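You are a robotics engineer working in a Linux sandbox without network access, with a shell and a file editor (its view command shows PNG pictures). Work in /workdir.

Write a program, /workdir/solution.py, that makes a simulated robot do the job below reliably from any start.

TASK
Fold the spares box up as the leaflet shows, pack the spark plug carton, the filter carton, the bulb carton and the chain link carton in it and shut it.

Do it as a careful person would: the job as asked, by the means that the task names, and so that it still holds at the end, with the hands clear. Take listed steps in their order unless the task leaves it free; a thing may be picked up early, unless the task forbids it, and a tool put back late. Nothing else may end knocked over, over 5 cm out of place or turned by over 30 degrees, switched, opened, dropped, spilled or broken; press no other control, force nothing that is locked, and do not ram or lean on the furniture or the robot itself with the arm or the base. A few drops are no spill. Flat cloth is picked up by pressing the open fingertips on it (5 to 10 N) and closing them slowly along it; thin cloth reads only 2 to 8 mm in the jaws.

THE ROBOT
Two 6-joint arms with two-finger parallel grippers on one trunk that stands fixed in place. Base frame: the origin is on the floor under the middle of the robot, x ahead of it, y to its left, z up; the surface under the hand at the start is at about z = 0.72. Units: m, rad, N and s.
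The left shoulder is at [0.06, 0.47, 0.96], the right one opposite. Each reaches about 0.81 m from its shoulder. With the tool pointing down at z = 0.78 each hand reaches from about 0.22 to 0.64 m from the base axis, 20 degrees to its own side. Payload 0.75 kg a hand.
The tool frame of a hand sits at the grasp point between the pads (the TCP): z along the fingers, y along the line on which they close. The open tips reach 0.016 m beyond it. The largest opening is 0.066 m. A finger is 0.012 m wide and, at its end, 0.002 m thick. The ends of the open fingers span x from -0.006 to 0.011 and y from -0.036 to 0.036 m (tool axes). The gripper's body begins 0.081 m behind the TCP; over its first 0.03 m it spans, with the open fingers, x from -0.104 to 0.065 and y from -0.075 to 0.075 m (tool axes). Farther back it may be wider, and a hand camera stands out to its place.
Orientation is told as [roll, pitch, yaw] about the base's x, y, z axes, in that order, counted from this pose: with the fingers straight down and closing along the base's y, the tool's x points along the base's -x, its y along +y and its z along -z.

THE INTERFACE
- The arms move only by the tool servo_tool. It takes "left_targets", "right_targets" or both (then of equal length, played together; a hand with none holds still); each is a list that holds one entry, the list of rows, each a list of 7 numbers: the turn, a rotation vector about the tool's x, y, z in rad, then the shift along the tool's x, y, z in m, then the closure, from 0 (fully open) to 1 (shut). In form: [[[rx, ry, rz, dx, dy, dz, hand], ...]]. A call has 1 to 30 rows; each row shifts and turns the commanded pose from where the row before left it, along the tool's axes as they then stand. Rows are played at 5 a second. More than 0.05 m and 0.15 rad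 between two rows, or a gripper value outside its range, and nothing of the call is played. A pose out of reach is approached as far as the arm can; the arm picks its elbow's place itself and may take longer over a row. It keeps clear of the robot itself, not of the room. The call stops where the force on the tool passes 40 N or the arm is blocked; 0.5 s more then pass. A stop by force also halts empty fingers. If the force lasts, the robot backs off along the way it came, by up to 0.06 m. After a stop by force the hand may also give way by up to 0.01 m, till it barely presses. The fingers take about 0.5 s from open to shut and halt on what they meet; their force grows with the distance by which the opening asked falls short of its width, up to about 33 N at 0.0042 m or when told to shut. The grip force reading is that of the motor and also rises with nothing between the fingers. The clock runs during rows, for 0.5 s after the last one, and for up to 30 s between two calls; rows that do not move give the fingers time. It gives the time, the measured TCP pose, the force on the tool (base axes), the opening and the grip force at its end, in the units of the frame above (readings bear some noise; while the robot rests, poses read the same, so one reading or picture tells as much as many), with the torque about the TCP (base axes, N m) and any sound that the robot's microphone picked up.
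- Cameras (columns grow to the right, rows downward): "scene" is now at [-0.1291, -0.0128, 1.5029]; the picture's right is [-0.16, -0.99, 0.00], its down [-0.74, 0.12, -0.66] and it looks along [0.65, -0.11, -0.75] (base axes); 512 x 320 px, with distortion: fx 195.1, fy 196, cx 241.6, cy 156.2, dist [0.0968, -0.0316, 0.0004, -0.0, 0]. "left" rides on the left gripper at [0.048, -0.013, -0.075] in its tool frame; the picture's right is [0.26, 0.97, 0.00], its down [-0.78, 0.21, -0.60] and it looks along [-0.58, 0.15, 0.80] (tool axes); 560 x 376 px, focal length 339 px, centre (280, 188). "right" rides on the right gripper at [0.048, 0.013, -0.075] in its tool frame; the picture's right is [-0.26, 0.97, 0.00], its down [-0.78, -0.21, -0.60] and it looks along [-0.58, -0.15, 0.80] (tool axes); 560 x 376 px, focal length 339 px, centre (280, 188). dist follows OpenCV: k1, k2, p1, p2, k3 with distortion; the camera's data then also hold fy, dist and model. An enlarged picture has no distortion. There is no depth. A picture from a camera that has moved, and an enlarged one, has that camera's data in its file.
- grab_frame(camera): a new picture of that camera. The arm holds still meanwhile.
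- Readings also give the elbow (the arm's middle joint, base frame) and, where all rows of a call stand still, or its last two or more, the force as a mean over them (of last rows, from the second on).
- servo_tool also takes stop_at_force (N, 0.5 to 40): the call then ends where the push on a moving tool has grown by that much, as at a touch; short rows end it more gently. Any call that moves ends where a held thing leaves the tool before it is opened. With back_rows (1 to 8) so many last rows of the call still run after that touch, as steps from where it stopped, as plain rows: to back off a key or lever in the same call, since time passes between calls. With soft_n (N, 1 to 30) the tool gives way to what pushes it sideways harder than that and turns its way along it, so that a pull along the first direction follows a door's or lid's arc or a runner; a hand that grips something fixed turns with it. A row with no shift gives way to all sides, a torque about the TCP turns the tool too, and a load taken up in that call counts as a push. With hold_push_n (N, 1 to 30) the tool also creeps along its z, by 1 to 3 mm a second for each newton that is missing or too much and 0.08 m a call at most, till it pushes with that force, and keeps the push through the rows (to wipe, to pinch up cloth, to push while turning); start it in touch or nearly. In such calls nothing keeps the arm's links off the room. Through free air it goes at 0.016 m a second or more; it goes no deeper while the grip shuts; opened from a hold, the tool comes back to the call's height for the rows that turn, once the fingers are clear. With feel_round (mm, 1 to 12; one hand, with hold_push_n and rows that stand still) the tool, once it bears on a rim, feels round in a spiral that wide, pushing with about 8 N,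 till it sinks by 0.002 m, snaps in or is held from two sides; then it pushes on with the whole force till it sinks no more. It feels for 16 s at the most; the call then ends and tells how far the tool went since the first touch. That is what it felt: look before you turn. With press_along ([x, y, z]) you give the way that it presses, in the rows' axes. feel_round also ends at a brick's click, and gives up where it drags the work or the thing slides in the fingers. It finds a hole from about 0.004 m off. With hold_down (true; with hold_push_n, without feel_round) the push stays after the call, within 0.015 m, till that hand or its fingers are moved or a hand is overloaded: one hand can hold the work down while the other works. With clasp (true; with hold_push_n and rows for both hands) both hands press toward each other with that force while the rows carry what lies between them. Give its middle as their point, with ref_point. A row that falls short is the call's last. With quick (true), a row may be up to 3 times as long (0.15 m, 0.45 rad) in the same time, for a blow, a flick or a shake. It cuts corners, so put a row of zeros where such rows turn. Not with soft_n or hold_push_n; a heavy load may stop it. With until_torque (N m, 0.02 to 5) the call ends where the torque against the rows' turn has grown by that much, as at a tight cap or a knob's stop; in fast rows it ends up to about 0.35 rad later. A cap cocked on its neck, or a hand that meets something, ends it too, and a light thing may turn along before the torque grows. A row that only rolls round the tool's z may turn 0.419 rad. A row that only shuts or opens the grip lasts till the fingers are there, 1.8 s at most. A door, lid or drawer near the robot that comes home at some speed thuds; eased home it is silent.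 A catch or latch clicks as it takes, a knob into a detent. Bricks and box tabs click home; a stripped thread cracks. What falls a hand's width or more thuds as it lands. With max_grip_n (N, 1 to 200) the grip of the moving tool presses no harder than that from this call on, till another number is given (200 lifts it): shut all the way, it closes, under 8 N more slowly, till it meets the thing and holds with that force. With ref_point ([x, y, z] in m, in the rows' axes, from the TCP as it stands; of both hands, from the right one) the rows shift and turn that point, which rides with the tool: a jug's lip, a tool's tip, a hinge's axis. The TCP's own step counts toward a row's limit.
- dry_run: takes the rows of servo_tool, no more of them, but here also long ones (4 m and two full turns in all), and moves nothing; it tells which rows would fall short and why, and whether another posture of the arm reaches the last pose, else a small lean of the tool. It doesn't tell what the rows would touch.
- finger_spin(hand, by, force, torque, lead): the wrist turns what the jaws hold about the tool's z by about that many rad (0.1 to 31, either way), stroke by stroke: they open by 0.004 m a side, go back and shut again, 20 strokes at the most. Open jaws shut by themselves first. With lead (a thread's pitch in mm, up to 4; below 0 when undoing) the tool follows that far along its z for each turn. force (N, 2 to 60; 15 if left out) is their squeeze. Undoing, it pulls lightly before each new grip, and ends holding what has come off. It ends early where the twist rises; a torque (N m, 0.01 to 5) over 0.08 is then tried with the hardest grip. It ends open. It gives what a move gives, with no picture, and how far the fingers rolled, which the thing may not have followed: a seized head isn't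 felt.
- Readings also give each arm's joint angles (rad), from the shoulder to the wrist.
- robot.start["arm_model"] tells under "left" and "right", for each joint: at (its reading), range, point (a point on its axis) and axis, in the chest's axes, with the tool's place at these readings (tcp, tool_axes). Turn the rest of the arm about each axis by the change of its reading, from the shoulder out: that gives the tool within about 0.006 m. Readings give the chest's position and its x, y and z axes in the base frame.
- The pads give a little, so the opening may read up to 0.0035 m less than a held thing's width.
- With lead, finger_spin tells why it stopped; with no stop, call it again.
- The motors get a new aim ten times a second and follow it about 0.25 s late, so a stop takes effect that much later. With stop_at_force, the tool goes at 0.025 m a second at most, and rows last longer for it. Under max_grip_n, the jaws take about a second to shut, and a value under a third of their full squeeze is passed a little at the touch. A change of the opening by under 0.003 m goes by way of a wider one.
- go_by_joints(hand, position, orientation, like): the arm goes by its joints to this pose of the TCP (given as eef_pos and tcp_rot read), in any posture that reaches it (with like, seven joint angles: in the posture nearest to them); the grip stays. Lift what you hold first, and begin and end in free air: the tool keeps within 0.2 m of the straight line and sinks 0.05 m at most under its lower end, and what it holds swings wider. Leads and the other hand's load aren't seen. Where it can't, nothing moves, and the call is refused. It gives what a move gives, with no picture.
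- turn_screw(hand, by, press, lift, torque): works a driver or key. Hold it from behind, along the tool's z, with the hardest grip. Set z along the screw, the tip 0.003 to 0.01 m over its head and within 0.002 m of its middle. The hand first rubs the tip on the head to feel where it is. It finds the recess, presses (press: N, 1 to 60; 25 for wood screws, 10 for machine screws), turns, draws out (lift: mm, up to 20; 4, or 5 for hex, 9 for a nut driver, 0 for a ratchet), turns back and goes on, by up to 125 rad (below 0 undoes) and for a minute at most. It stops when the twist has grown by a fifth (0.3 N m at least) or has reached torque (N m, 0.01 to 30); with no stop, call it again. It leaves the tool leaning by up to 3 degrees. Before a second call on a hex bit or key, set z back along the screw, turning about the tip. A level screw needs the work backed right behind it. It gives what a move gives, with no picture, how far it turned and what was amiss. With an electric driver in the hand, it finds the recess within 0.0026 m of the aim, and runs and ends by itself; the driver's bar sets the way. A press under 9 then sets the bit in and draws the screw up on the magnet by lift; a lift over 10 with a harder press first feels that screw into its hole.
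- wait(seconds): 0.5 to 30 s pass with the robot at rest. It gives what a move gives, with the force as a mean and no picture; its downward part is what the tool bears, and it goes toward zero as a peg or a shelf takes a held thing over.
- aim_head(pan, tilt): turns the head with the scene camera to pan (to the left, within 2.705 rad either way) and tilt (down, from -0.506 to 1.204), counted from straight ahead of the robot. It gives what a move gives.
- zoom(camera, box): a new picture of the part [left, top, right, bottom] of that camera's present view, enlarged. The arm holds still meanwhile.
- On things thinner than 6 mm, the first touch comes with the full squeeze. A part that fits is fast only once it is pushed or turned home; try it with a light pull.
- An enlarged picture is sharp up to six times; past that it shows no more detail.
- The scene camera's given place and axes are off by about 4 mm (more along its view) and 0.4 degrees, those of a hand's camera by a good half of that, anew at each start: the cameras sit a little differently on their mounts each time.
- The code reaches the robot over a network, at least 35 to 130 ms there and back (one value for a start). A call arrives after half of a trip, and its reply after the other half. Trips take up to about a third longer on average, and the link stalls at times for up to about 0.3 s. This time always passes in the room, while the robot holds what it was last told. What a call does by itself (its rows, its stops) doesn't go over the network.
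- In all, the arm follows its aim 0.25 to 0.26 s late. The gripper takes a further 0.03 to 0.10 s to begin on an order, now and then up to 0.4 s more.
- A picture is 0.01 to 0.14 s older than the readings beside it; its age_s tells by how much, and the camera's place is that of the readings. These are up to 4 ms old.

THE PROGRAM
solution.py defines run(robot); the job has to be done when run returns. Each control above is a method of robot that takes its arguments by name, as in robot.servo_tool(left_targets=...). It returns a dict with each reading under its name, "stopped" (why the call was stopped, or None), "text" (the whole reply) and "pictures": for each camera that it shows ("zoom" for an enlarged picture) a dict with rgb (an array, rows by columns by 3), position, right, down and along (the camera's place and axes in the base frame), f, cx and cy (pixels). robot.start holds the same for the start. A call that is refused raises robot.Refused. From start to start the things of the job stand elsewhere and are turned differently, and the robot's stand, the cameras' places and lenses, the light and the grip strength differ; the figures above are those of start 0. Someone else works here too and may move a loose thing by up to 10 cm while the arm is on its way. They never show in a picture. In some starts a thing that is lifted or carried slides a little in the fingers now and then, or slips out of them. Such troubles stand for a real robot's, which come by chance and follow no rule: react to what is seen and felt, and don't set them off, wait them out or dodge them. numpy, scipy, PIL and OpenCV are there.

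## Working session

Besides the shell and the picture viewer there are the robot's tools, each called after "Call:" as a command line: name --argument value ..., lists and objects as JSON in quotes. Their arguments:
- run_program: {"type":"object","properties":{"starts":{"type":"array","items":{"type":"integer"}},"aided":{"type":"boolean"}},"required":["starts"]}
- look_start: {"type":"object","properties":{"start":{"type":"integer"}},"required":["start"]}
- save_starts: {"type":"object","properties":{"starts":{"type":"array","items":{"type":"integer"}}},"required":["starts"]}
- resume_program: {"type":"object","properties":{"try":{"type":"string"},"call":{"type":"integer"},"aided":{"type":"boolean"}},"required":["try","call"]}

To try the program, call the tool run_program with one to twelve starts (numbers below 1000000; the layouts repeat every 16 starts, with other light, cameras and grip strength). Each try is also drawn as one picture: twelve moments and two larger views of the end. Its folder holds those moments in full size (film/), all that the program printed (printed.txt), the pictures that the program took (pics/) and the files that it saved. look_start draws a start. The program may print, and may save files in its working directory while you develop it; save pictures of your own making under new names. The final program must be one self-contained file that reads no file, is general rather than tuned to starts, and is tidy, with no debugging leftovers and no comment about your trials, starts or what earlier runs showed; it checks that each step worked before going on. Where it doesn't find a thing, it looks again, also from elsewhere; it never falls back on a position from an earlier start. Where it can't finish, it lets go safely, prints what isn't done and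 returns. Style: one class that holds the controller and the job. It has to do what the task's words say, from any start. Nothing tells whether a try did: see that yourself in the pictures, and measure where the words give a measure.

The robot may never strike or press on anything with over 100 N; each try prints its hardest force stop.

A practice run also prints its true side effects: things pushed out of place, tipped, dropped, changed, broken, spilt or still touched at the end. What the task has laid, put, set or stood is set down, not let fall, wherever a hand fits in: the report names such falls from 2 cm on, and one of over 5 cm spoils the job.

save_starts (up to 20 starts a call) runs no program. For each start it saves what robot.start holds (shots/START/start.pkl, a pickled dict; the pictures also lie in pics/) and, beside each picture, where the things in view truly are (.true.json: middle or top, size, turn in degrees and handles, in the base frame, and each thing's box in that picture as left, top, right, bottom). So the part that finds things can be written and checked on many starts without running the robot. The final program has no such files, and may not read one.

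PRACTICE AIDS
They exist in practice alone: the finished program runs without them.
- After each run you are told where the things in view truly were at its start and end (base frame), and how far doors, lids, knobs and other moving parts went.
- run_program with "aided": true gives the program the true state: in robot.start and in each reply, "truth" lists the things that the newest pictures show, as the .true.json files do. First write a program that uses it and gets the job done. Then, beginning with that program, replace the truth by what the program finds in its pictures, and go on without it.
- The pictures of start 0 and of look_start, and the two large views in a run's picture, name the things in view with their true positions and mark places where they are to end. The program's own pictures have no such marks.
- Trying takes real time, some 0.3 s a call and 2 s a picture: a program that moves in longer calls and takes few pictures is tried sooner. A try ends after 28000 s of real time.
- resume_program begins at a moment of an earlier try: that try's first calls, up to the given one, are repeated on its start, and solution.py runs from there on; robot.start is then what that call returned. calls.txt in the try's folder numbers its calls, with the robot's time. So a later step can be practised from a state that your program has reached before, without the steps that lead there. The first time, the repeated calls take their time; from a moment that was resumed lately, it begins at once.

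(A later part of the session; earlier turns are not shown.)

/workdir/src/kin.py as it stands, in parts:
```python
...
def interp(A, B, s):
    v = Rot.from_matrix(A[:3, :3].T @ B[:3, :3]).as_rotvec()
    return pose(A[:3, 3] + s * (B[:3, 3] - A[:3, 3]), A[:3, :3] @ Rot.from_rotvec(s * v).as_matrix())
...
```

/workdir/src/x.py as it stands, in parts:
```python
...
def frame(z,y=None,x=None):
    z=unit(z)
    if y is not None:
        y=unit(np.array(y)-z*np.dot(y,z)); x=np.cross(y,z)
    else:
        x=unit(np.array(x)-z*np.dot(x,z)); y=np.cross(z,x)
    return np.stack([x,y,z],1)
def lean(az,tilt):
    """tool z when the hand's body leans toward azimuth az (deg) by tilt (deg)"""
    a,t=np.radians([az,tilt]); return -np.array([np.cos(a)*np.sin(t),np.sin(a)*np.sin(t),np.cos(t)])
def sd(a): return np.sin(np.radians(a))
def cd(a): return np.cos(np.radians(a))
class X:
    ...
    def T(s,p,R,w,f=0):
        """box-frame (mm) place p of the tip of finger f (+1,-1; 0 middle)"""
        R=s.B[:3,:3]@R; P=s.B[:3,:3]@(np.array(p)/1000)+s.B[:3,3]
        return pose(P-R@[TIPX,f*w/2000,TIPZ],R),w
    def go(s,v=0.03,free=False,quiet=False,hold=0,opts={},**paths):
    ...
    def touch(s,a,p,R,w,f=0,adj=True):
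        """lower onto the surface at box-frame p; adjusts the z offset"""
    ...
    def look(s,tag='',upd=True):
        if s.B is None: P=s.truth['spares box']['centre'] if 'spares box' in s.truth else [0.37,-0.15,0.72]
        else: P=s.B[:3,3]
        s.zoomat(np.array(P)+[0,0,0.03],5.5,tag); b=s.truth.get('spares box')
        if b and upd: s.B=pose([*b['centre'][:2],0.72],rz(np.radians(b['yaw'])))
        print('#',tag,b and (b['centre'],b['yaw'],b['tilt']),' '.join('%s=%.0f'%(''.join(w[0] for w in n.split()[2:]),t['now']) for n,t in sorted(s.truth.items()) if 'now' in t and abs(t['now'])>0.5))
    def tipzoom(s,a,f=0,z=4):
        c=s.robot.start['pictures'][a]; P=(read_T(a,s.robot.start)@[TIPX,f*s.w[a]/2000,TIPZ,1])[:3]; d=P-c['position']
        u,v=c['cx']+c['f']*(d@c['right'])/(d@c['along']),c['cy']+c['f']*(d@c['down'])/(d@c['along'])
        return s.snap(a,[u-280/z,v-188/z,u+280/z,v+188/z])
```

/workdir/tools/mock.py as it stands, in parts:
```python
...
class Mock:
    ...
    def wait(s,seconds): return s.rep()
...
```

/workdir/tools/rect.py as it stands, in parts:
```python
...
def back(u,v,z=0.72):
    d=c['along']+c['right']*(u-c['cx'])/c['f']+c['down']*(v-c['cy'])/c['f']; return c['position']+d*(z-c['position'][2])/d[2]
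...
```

```bash
cd /workdir; cat > src/e3.py <<'EOF'
def run(robot):
    x=X(robot); x.look('start')
    Rh=frame(lean(0,25),x=[0,1,0])
    Rl=frame(lean(180,58),x=[0,1,0]); w=66
    f=1 if Rl[2,1]<0 else -1
    x.go(left=x.T([70,0,80],Rh,0),right=x.T([-150,0,80],Rl,w,f),free=True,quiet=True)
    x.touch('left',[70,0,3],Rh,0); x.go(left=x.T([78,0,-16],Rh,0))
    ang=lambda n: x.truth.get('spares box '+n,{}).get('now',0)
    for y,px in ((0,106),(95,115)):
        x.touch('right',[-150,y,0],Rl,w,f); x.look('touch')
        x.go(right=x.T([-px,y,-1.5],Rl,w,f),v=.005)
        x.go(right=x.T([-px,y,8],Rl,w,f),v=.001); x.tipzoom('right',f); x.look('up')
        x.go(right=x.T([-px,y,18],Rl,w,f),v=.002); x.look('up')
        x.go(right=x.T([-150,y,18],Rl,w,f),v=.01,quiet=True); x.look('rel')
    arc=lambda a,r=36: [-86.6-r*cd(a),0,r*sd(a)]
    R=lambda b: frame(lean(180,np.interp(b,[90,150],[47,10])),x=[0,1,0])
    x.go(right=[x.T([-150,0,-1],Rl,w,f),x.T([-122,0,-1],Rl,w,f),x.T(arc(20),Rl,w,f),x.T(arc(45),Rl,w,f)],v=.006,hold=2); x.look('push',False)
    x.go(right=x.T(arc(5,45),R(0),0),v=.012,quiet=True); x.look('rel')
    for a in (70,95,120,145,165):
        x.go(right=[x.T(arc(b),R(b),0) for b in np.linspace(5,a,9)],v=.012,hold=2); x.look('push %d'%a,False)
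        x.go(right=[x.T(arc(b),R(b),0) for b in np.linspace(a,5,5)],v=.02,quiet=True); x.look('rel')
    robot.wait(seconds=20); x.look('wait',False)
EOF
cat src/kin.py src/x.py src/e3.py > solution.py;  python3 tools/mock.py 11
```

```text
t 74.50000000000001
left [-1.   0.1  1.5 -0.1  0.3 -1.6] [-0.7  0.8  1.7 -0.   1.3 -0.7]
right [ 0.2  0.5  1.2  0.1  0.9 -1. ] [0.9 1.  1.8 1.1 1.5 0.8]
```

Call:
run_program --starts '[11]' --aided true

```text
start 11: the program ran to its end; ended at 99 s after 62 calls; force stops 0; side effects: kit box is still touched; kit box left side is still touched; picture: runs/013_start11/film.png
truly, at the start (base frame, m): spares box middle [0.389, -0.078, 0.721], turned 121.0 degrees; spark plug carton middle [0.49, 0.171, 0.731], turned -122.0 degrees; spares box inside top [0.388, -0.079, 0.723], turned 121.0 degrees; filter carton middle [0.587, 0.135, 0.731], turned 105.0 degrees; bulb carton middle [0.659, 0.181, 0.73], turned 16.0 degrees; chain link carton middle [0.605, 0.259, 0.729], turned -91.0 degrees; spares box right side middle [0.332, 0.017, 0.721], turned to -0.0 degrees (shut 90.0, open 0.0); spares box back wall middle [0.307, -0.127, 0.721], turned to -0.0 degrees (shut 90.0, open 0.0); spares box right back ear middle [0.251, -0.033, 0.721], turned to 0.0 degrees (shut 90.0, open 0.0); spares box front wall middle [0.471, -0.028, 0.721], turned to -0.0 degrees (shut 90.0, open 0.0); spares box right front ear middle [0.416, 0.067, 0.721], turned to -0.0 degrees (shut 90.0, open 0.0); spares box wall top middle [0.495, -0.014, 0.721], turned to -0.0 degrees (shut 90.0, open 0.0); spares box left side middle [0.447, -0.172, 0.721], turned to 0.0 degrees (shut 90.0, open 0.0); spares box inner wall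 middle [0.518, 0.0, 0.721], turned to -0.0 degrees (shut 90.0, open 0.0); spares box lid middle [0.23, -0.174, 0.721], turned to -0.0 degrees (shut 90.0, open 0.0); spares box left back ear middle [0.365, -0.222, 0.721], turned to 0.0 degrees (shut 90.0, open 0.0)
truly, at the end (base frame, m): spares box middle [0.385, -0.079, 0.721], turned 118.0 degrees; spark plug carton middle [0.49, 0.171, 0.731], turned -122.0 degrees; spares box inside top [0.384, -0.08, 0.723], turned 118.0 degrees; filter carton middle [0.587, 0.135, 0.731], turned 105.0 degrees; bulb carton middle [0.659, 0.181, 0.73], turned 16.0 degrees; chain link carton middle [0.605, 0.259, 0.729], turned -91.0 degrees; spares box left side middle [0.437, -0.176, 0.722], turned to -0.0 degrees (shut 90.0, open 0.0); spares box right side middle [0.333, 0.019, 0.722], turned to 1.1 degrees (shut 90.0, open 0.0); spares box left back ear middle [0.353, -0.221, 0.722], turned to 0.1 degrees (shut 90.0, open 0.0); spares box right back ear middle [0.249, -0.026, 0.722], turned to 0.1 degrees (shut 90.0, open 0.0); spares box left front ear middle [0.523, -0.131, 0.722], turned to -0.0 degrees (shut 90.0, open 0.0); spares box right front ear middle [0.419, 0.065, 0.722], turned to 0.0 degrees (shut 90.0, open 0.0); spares box back wall middle [0.301, -0.124, 0.721], turned to 0.1 degrees (shut 90.0, open 0.0); spares box front wall middle [0.47, -0.034, 0.722], turned to 0.1 degrees (shut 90.0, open 0.0); spares box wall top middle [0.494, -0.021, 0.722], turned to -0.0 degrees (shut 90.0, open 0.0); spares box inner wall middle [0.518, -0.008, 0.722], turned to -0.0 degrees (shut 90.0, open 0.0)
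truly, parts that move: spares box right side turns from 90 (shut) to 0 (open) degrees: -0 at the start, -0 to 2.8 on the way, 1.1 at the end; spares box back wall turns from 90 (shut) to 0 (open) degrees: -0 at the start, -0 to 0.4 on the way, 0.1 at the end; spares box right back ear turns from 90 (shut) to 0 (open) degrees: 0 at the start, 0 to 0.1 on the way, 0.1 at the end; spares box front wall turns from 90 (shut) to 0 (open) degrees: -0 at the start, -0 to 0.1 on the way, 0.1 at the end; spares box right front ear turns from 90 (shut) to 0 (open) degrees: -0 at the start, -0 to -0 on the way, 0 at the end; spares box wall top turns from 90 (shut) to 0 (open) degrees: -0 at the start, -0 to -0 on the way, -0 at the end; spares box left side turns from 90 (shut) to 0 (open) degrees: 0 at the start, 0 to 10.2 on the way, -0 at the end; spares box inner wall turns from 90 (shut) to 0 (open) degrees: -0 at the start, -0 to -0 on the way, -0 at the end
# start ([0.389, -0.078, 0.721], 121.0, 0) 
touch left [ 6.   3.1 -0.3] surface at 9.1
   l err [-6.7 -0.9 10.9] F [-1.4 -0.1 12.3] w 0.0 [-0.   0.3 -1.6]
touch right [6.  2.2 2.5 3.  5.  6. ] surface at 8.0
# touch ([0.389, -0.078, 0.721], 121.0, 0) 
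   r err [-30.9  -2.5   1.8] F [-12.8  -0.3   1.8] w 66.0 [ 1.   1.3 -0.8]
   r err [-30.   -1.5  -4.1] F [-11.9  -6.6  -5.8] w 66.0 [ 1.   1.3 -0.8]
# up ([0.389, -0.077, 0.721], 121.0, 0) ls=5
   r err [-29.6   0.2  -5.6] F [-12.7  -6.5  -6.2] w 66.0 [ 1.   1.3 -0.7]
# up ([0.388, -0.077, 0.723], 121.0, 1) ls=10 rs=1
# rel ([0.388, -0.077, 0.721], 121.0, 0) rs=1
touch right [ 6.   0.2  0.1  3.   1.  -0.1  0.   0.2  0.  -3.   1.7  2.9 -6.   4.5  6. ] surface at -1.5
# touch ([0.388, -0.077, 0.721], 120.0, 0) rs=1
   r err [-21.2  -3.3   1.6] F [-11.1  -3.2  -1.3] w 66.0 [ 1.   1.2 -1. ]
   r err [-17.2   0.   -1. ] F [-9.9 -2.4 -5.8] w 66.0 [ 1.   1.2 -1. ]
# up ([0.386, -0.077, 0.721], 119.0, 0) lbe=6 ls=4 rs=1
   r err [-16.4  -1.8  -1.7] F [-9.6 -2.9 -5. ] w 66.0 [ 1.1  1.2 -1. ]
# up ([0.385, -0.077, 0.721], 118.0, 0) lbe=15 ls=10 rs=1
# rel ([0.385, -0.078, 0.721], 118.0, 0) rs=1
   r err [-23.5  -2.1  -5.4] F [-8.1 -6.9 -6.6] w 66.0 [ 1.   1.3 -0.7]
# push ([0.385, -0.078, 0.726], 118.0, 3) ls=10 rs=3
# rel ([0.385, -0.078, 0.721], 118.0, 0) ls=1 rs=1
   r err [-2.4  1.  -1. ] F [-1.9 -6.3 -4.2] w 0.0 [ 0.9  1.2 -0.7]
# push 70 ([0.385, -0.078, 0.721], 118.0, 0) ls=1 rs=1
# rel ([0.385, -0.078, 0.721], 118.0, 0) rs=1
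   r err [-3.1  1.4 -2.1] F [-0.8 -7.7 -5.2] w 0.0 [ 0.9  1.1 -0.6]
# push 95 ([0.385, -0.078, 0.721], 118.0, 0) ls=1 rs=1
# rel ([0.385, -0.078, 0.721], 118.0, 0) ls=1 rs=1
   r err [-3.1 -0.6 -0.7] F [-1.  -6.1 -3.9] w 0.0 [ 0.6  0.9 -0.3]
# push 120 ([0.385, -0.078, 0.721], 118.0, 0) ls=1 rs=1
# rel ([0.385, -0.078, 0.721], 118.0, 0) ls=1 rs=1
   r err [-4.3 -2.9  1.7] F [-2.1  7.5  3.2] w 0.0 [0.3 0.9 0. ]
# push 145 ([0.385, -0.078, 0.721], 118.0, 0) ls=1 rs=1
# rel ([0.385, -0.078, 0.721], 118.0, 0) ls=1 rs=1
   r err [-4.5 -4.   2.7] F [-2.3  5.4  2.5] w 0.0 [0.2 0.9 0.1]
# push 165 ([0.385, -0.079, 0.721], 118.0, 0) ls=1 rs=1
# rel ([0.385, -0.079, 0.721], 118.0, 0) rs=1
# wait ([0.385, -0.079, 0.721], 118.0, 0) rs=1
```

```bash
cd /workdir
cat > src/e3.py <<'EOF'
def run(robot):
    x=X(robot); x.look('start')
    Rh=frame(lean(0,30),x=[0,1,0])
    Rl=frame(lean(180,58),x=[0,1,0]); w=66
    f=1 if Rl[2,1]<0 else -1
    x.go(left=x.T([30,0,80],Rh,0),right=x.T([-150,0,80],Rl,w,f),free=True,quiet=True)
    x.go(left=x.T([30,0,15],Rh,0),free=True,quiet=True); x.go(left=x.T([38,0,-16],Rh,0),v=.01)
    arc=lambda a,r=36: np.array([-86.6-r*cd(a),0,r*sd(a)])
    x.touch('right',[-150,0,0],Rl,w,f); x.look('touch')
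    x.go(right=x.T([-108,0,-1.5],Rl,w,f),v=.005)
    for a0,a1 in ((5,20),(25,40),(45,60)):
        x.go(right=[x.T(arc(b,49)+[np.interp(b,[0,20,60],[26,20,8]),0,0],Rl,w,f) for b in np.linspace(a0,a1,4)],v=.003); x.look('up',False)
    R=lambda b: frame(lean(180,np.interp(b,[90,150],[47,15])),x=[0,1,0])
    x.go(right=[x.T(arc(50,65),Rl,w,f),x.T(arc(5,65),R(0),0)],v=.012,quiet=True); x.look('rel')
    for a in (70,95,120,145,165):
        x.go(right=[x.T(arc(b),R(b),0) for b in np.linspace(8,a,9)],v=.012,hold=2); x.look('push %d'%a,False)
        x.go(right=[x.T(arc(b),R(b),0) for b in np.linspace(a,8,5)],v=.02,quiet=True); x.look('rel')
    robot.wait(seconds=20); x.look('wait',False)
EOF
cat src/kin.py src/x.py src/e3.py > solution.py;  python3 tools/mock.py 11
```

```text
t 49.99999999999999
left [-1.   0.1  1.4 -0.1  0.3 -1.6] [-0.7  0.9  1.7 -0.   1.3 -0.7]
right [ 0.2  0.5  1.2  0.1  0.9 -0.8] [0.9 1.  1.6 1.  1.5 0.8]
```

Call:
run_program --starts '[11]' --aided true

```text
start 11: the program ran to its end; ended at 74 s after 41 calls; force stops 0; side effects: kit box is still touched; picture: runs/014_start11/film.png
truly, at the start (base frame, m): spares box middle [0.389, -0.078, 0.721], turned 121.0 degrees; spark plug carton middle [0.49, 0.171, 0.731], turned -122.0 degrees; spares box inside top [0.388, -0.079, 0.723], turned 121.0 degrees; filter carton middle [0.587, 0.135, 0.731], turned 105.0 degrees; bulb carton middle [0.659, 0.181, 0.73], turned 16.0 degrees; chain link carton middle [0.605, 0.259, 0.729], turned -91.0 degrees; spares box right side middle [0.332, 0.017, 0.721], turned to -0.0 degrees (shut 90.0, open 0.0); spares box back wall middle [0.307, -0.127, 0.721], turned to -0.0 degrees (shut 90.0, open 0.0); spares box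 right back ear middle [0.251, -0.033, 0.721], turned to 0.0 degrees (shut 90.0, open 0.0); spares box front wall middle [0.471, -0.028, 0.721], turned to -0.0 degrees (shut 90.0, open 0.0); spares box right front ear middle [0.416, 0.067, 0.721], turned to -0.0 degrees (shut 90.0, open 0.0); spares box wall top middle [0.495, -0.014, 0.721], turned to -0.0 degrees (shut 90.0, open 0.0); spares box left side middle [0.447, -0.172, 0.721], turned to 0.0 degrees (shut 90.0, open 0.0); spares box inner wall middle [0.518, 0.0, 0.721], turned to -0.0 degrees (shut 90.0, open 0.0); spares box lid middle [0.23, -0.174, 0.721], turned to -0.0 degrees (shut 90.0, open 0.0); spares box left back ear middle [0.365, -0.222, 0.721], turned to 0.0 degrees (shut 90.0, open 0.0)
truly, at the end (base frame, m): spares box middle [0.392, -0.083, 0.721], turned 121.0 degrees; spark plug carton middle [0.49, 0.171, 0.731], turned -122.0 degrees; spares box inside top [0.391, -0.084, 0.723], turned 121.0 degrees; filter carton middle [0.587, 0.135, 0.731], turned 105.0 degrees; bulb carton middle [0.659, 0.181, 0.73], turned 16.0 degrees; chain link carton middle [0.605, 0.259, 0.729], turned -91.0 degrees; spares box left side middle [0.45, -0.178, 0.722], turned to 0.0 degrees (shut 90.0, open 0.0); spares box right side middle [0.335, 0.012, 0.722], turned to 0.2 degrees (shut 90.0, open 0.0); spares box left back ear middle [0.368, -0.227, 0.722], turned to 0.1 degrees (shut 90.0, open 0.0); spares box left front ear middle [0.533, -0.127, 0.722], turned to -0.0 degrees (shut 90.0, open 0.0); spares box back wall middle [0.31, -0.133, 0.721], turned to 0.1 degrees (shut 90.0, open 0.0); spares box front wall middle [0.474, -0.034, 0.722], turned to 0.0 degrees (shut 90.0, open 0.0);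 spares box right back ear middle [0.254, -0.038, 0.722], turned to 0.1 degrees (shut 90.0, open 0.0); spares box right front ear middle [0.419, 0.062, 0.722], turned to -0.0 degrees (shut 90.0, open 0.0); spares box wall top middle [0.498, -0.02, 0.722], turned to 0.0 degrees (shut 90.0, open 0.0); spares box inner wall middle [0.521, -0.006, 0.722], turned to -0.0 degrees (shut 90.0, open 0.0)
truly, parts that move: spares box right side turns from 90 (shut) to 0 (open) degrees: -0 at the start, -0 to 0.2 on the way, 0.2 at the end; spares box back wall turns from 90 (shut) to 0 (open) degrees: -0 at the start, -0 to 0.1 on the way, 0.1 at the end; spares box right back ear turns from 90 (shut) to 0 (open) degrees: 0 at the start, 0 to 0.1 on the way, 0.1 at the end; spares box front wall turns from 90 (shut) to 0 (open) degrees: -0 at the start, -0 to -0 on the way, 0 at the end; spares box right front ear turns from 90 (shut) to 0 (open) degrees: -0 at the start, -0 to -0 on the way, -0 at the end; spares box wall top turns from 90 (shut) to 0 (open) degrees: -0 at the start, -0 to -0 on the way, 0 at the end; spares box left side turns from 90 (shut) to 0 (open) degrees: 0 at the start, 0 to 0.1 on the way, 0 at the end; spares box inner wall turns from 90 (shut) to 0 (open) degrees: -0 at the start, -0 to -0 on the way, -0 at the end
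# start ([0.389, -0.078, 0.721], 121.0, 0) 
   l err [-11.3  -0.   20.1] F [ 4.2  0.8 17.1] w 0.0 [-0.   0.3 -1.6]
touch right [6.  2.1 2.7 3.  4.9 6. ] surface at 7.9
# touch ([0.392, -0.083, 0.721], 121.0, 0) 
   r err [-28.6  -2.4   1.7] F [-12.   -2.1   1.1] w 66.0 [ 1.   1.3 -0.8]
   r err [ 1.2  4.1 -4. ] F [-2.9 -8.9 -5.4] w 66.0 [ 1.   1.4 -0.7]
# up ([0.392, -0.083, 0.721], 121.0, 0) 
   r err [ 2.3  5.1 -3.8] F [-1.4 -5.1 -3.7] w 66.0 [ 1.   1.4 -0.7]
# up ([0.392, -0.083, 0.721], 121.0, 0) 
   r err [ 1.4  2.5 -1.8] F [-2.2 -8.6 -5.1] w 66.0 [ 1.   1.4 -0.7]
# up ([0.392, -0.083, 0.721], 121.0, 0) 
# rel ([0.392, -0.083, 0.721], 121.0, 0) 
   r err [ 2.6  1.9 -2.4] F [-1.2 -3.2 -4.8] w 0.0 [ 0.9  1.2 -0.7]
# push 70 ([0.392, -0.083, 0.721], 121.0, 0) 
# rel ([0.392, -0.083, 0.721], 121.0, 0) 
   r err [ 1.   1.4 -2.4] F [-1.8 -7.6 -4.9] w 0.0 [ 0.8  1.2 -0.6]
# push 95 ([0.392, -0.083, 0.721], 121.0, 0) 
# rel ([0.392, -0.083, 0.721], 121.0, 0) 
   r err [ 0.9  1.1 -1.7] F [-1.  -8.3 -4.4] w 0.0 [ 0.6  1.  -0.4]
# push 120 ([0.392, -0.083, 0.721], 121.0, 0) 
# rel ([0.392, -0.083, 0.721], 121.0, 0) 
   r err [-0.2 -1.4  1.3] F [-0.   0.9 -2.5] w 0.0 [ 0.4  0.9 -0.2]
# push 145 ([0.392, -0.083, 0.721], 121.0, 0) 
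# rel ([0.392, -0.083, 0.721], 121.0, 0) 
   r err [-0.5 -2.7  3.4] F [-1.7  6.7  2.5] w 0.0 [ 0.3  0.9 -0.1]
# push 165 ([0.392, -0.083, 0.721], 121.0, 0) 
# rel ([0.392, -0.083, 0.721], 121.0, 0) 
# wait ([0.392, -0.083, 0.721], 121.0, 0)
```

```bash
cd /workdir && ls -la . src tools runs && cat src/kin.py
```

```text
.:
total 52
drwxr-xr-x  9 agent agent 4096 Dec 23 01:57 .
drwxr-xr-x 22 root  root  4096 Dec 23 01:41 ..
drwxr-xr-x  2 agent agent 4096 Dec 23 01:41 pics
drwxr-xr-x 15 agent agent 4096 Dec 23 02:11 runs
drwxr-xr-x 18 agent agent 4096 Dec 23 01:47 shots
-rw-r--r--  1 agent agent 9738 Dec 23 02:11 solution.py
drwxr-xr-x  2 agent agent 4096 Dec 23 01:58 src
drwxr-xr-x  3 agent agent 4096 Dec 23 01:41 start0
drwxr-xr-x  2 agent agent 4096 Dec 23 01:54 tmp
drwxr-xr-x  2 agent agent 4096 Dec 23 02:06 tools

runs:
total 60
drwxr-xr-x 15 agent agent 4096 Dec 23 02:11 .
drwxr-xr-x  9 agent agent 4096 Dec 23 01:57 ..
drwxr-xr-x  4 agent agent 4096 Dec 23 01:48 002_start0
drwxr-xr-x  4 agent agent 4096 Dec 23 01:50 003_start0
drwxr-xr-x  4 agent agent 4096 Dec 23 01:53 004_start0
drwxr-xr-x  4 agent agent 4096 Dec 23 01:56 005_start8
drwxr-xr-x  4 agent agent 4096 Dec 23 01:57 006_start11
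drwxr-xr-x  4 agent agent 4096 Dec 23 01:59 007_start11
drwxr-xr-x  4 agent agent 4096 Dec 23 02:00 008_start11
drwxr-xr-x  4 agent agent 4096 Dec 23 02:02 009_start11
drwxr-xr-x  4 agent agent 4096 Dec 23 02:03 010_start11
drwxr-xr-x  4 agent agent 4096 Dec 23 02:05 011_start11
drwxr-xr-x  4 agent agent 4096 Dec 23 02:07 012_start10
drwxr-xr-x  4 agent agent 4096 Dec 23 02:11 013_start11
drwxr-xr-x  4 agent agent 4096 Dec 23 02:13 014_start11

src:
total 32
drwxr-xr-x 2 agent agent 4096 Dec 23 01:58 .
drwxr-xr-x 9 agent agent 4096 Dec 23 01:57 ..
-rw-r--r-- 1 agent agent 2608 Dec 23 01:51 e1.py
-rw-r--r-- 1 agent agent 1689 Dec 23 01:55 e2.py
-rw-r--r-- 1 agent agent 1146 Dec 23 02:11 e3.py
-rw-r--r-- 1 agent agent 2778 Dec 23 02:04 kin.py
-rw-r--r-- 1 agent agent 5814 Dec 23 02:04 x.py

tools:
total 48
drwxr-xr-x 2 agent agent 4096 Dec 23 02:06 .
drwxr-xr-x 9 agent agent 4096 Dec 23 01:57 ..
-rw-r--r-- 1 agent agent 5088 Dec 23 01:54 cal1.py
-rw-r--r-- 1 agent agent  800 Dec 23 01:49 geom.py
-rwxr-xr-x 1 agent agent  240 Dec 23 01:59 last.sh
-rw-r--r-- 1 agent agent 1267 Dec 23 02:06 maps.py
-rw-r--r-- 1 agent agent 2089 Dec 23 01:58 mock.py
-rw-r--r-- 1 agent agent  748 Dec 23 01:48 mont.py
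-rw-r--r-- 1 agent agent 1534 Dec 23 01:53 rect.py
-rw-r--r-- 1 agent agent 1173 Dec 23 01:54 rectg.py
-rw-r--r-- 1 agent agent  669 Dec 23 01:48 starts.py
import numpy as np, time, pickle
import cv2
from scipy.spatial.transform import Rotation as Rot

DOWN = np.diag([-1.0, 1.0, -1.0])
UPPER, UPPER_SKEW, FORE, HAND = 0.30585, 0.19595, 0.3, 0.1997
SIGN = {'left': -1.0, 'right': 1.0}
SHOULDER = {'left': np.array([0.06, 0.47, 0.96]), 'right': np.array([0.06, -0.47, 0.96])}
LIMITS = np.array([[-3.05, 3.05], [-1.81, 1.22], [0.04, 3.1], [-3.05, 3.05], [-1.83, 2.19], [-3.05, 3.05]])

def rx(a):
    c, s = np.cos(a), np.sin(a); return np.array([[1, 0, 0], [0, c, -s], [0, s, c]])
def ry(a):
    c, s = np.cos(a), np.sin(a); return np.array([[c, 0, s], [0, 1, 0], [-s, 0, c]])
def rz(a):
    c, s = np.cos(a), np.sin(a); return np.array([[c, -s, 0], [s, c, 0], [0, 0, 1]])
def unit(v):
    v = np.asarray(v, float); return v / np.linalg.norm(v)
def pose(p, R):
    T = np.eye(4); T[:3, :3] = R; T[:3, 3] = p; return T
def rpy2R(rpy): return rz(rpy[2]) @ ry(rpy[1]) @ rx(rpy[0]) @ DOWN
def R2rpy(R): return Rot.from_matrix(R @ DOWN).as_euler('xyz')

def fk(side, q):
    """q in right-arm sign convention"""
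    R = rz(q[0])
    p = SHOULDER[side] + R @ ry(q[1] + UPPER_SKEW) @ [0, 0, UPPER]
    R = R @ ry(q[1] + q[2])
    p = p + R[:, 2] * FORE
    R = R @ rz(q[3]) @ ry(q[4]) @ rz(q[5])
    return pose(p + R[:, 2] * HAND, R)

def ik(side, T, near=None):
    w = T[:3, 3] - HAND * T[:3, 2] - SHOULDER[side]
    q0 = np.arctan2(w[1], w[0])
    d = np.linalg.norm(w)
    c = (d * d - UPPER ** 2 - FORE ** 2) / (2 * UPPER * FORE)
    if c > 1: return None
    bend = np.arccos(c)
    q1 = np.arctan2(np.hypot(w[0], w[1]), w[2]) - np.arctan2(FORE * np.sin(bend), UPPER + FORE * c) - UPPER_SKEW
    q2 = bend + UPPER_SKEW
    M = (rz(q0) @ ry(q1 + q2)).T @ T[:3, :3]
    q = np.array([q0, q1, q2, np.arctan2(M[1, 2], M[0, 2]), np.arccos(np.clip(M[2, 2], -1, 1)), np.arctan2(M[2, 1], -M[2, 0])])
    if near is not None:
        wrap = lambda a: (a + np.pi) % (2 * np.pi) - np.pi
        flipped = np.r_[q[:3], wrap(q[3] + np.pi), -q[4], wrap(q[5] + np.pi)]
        if abs(wrap(flipped[3] - near[3])) < abs(wrap(q[3] - near[3])): q = flipped
    return q

def read_q(side, r):
    q = np.array(r[side + '_joint angles'])[[0, 1, 3, 4, 5, 6]]
    s = SIGN[side]
    return q * [s, 1, 1, s, 1, s]
def read_T(side, r):
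    return pose(r[side + '_eef_pos'], rpy2R(r[side + '_tcp_rot']))
def interp(A, B, s):
    v = Rot.from_matrix(A[:3, :3].T @ B[:3, :3]).as_rotvec()
    return pose(A[:3, 3] + s * (B[:3, 3] - A[:3, 3]), A[:3, :3] @ Rot.from_rotvec(s * v).as_matrix())
def gap(A, B):
    return np.linalg.norm(A[:3, 3] - B[:3, 3]), Rot.from_matrix(A[:3, :3].T @ B[:3, :3]).magnitude()
def row(A, B, g):
    return [*map(float, Rot.from_matrix(A[:3, :3].T @ B[:3, :3]).as_rotvec()), *map(float, A[:3, :3].T @ (B[:3, 3] - A[:3, 3])), float(g)]
```

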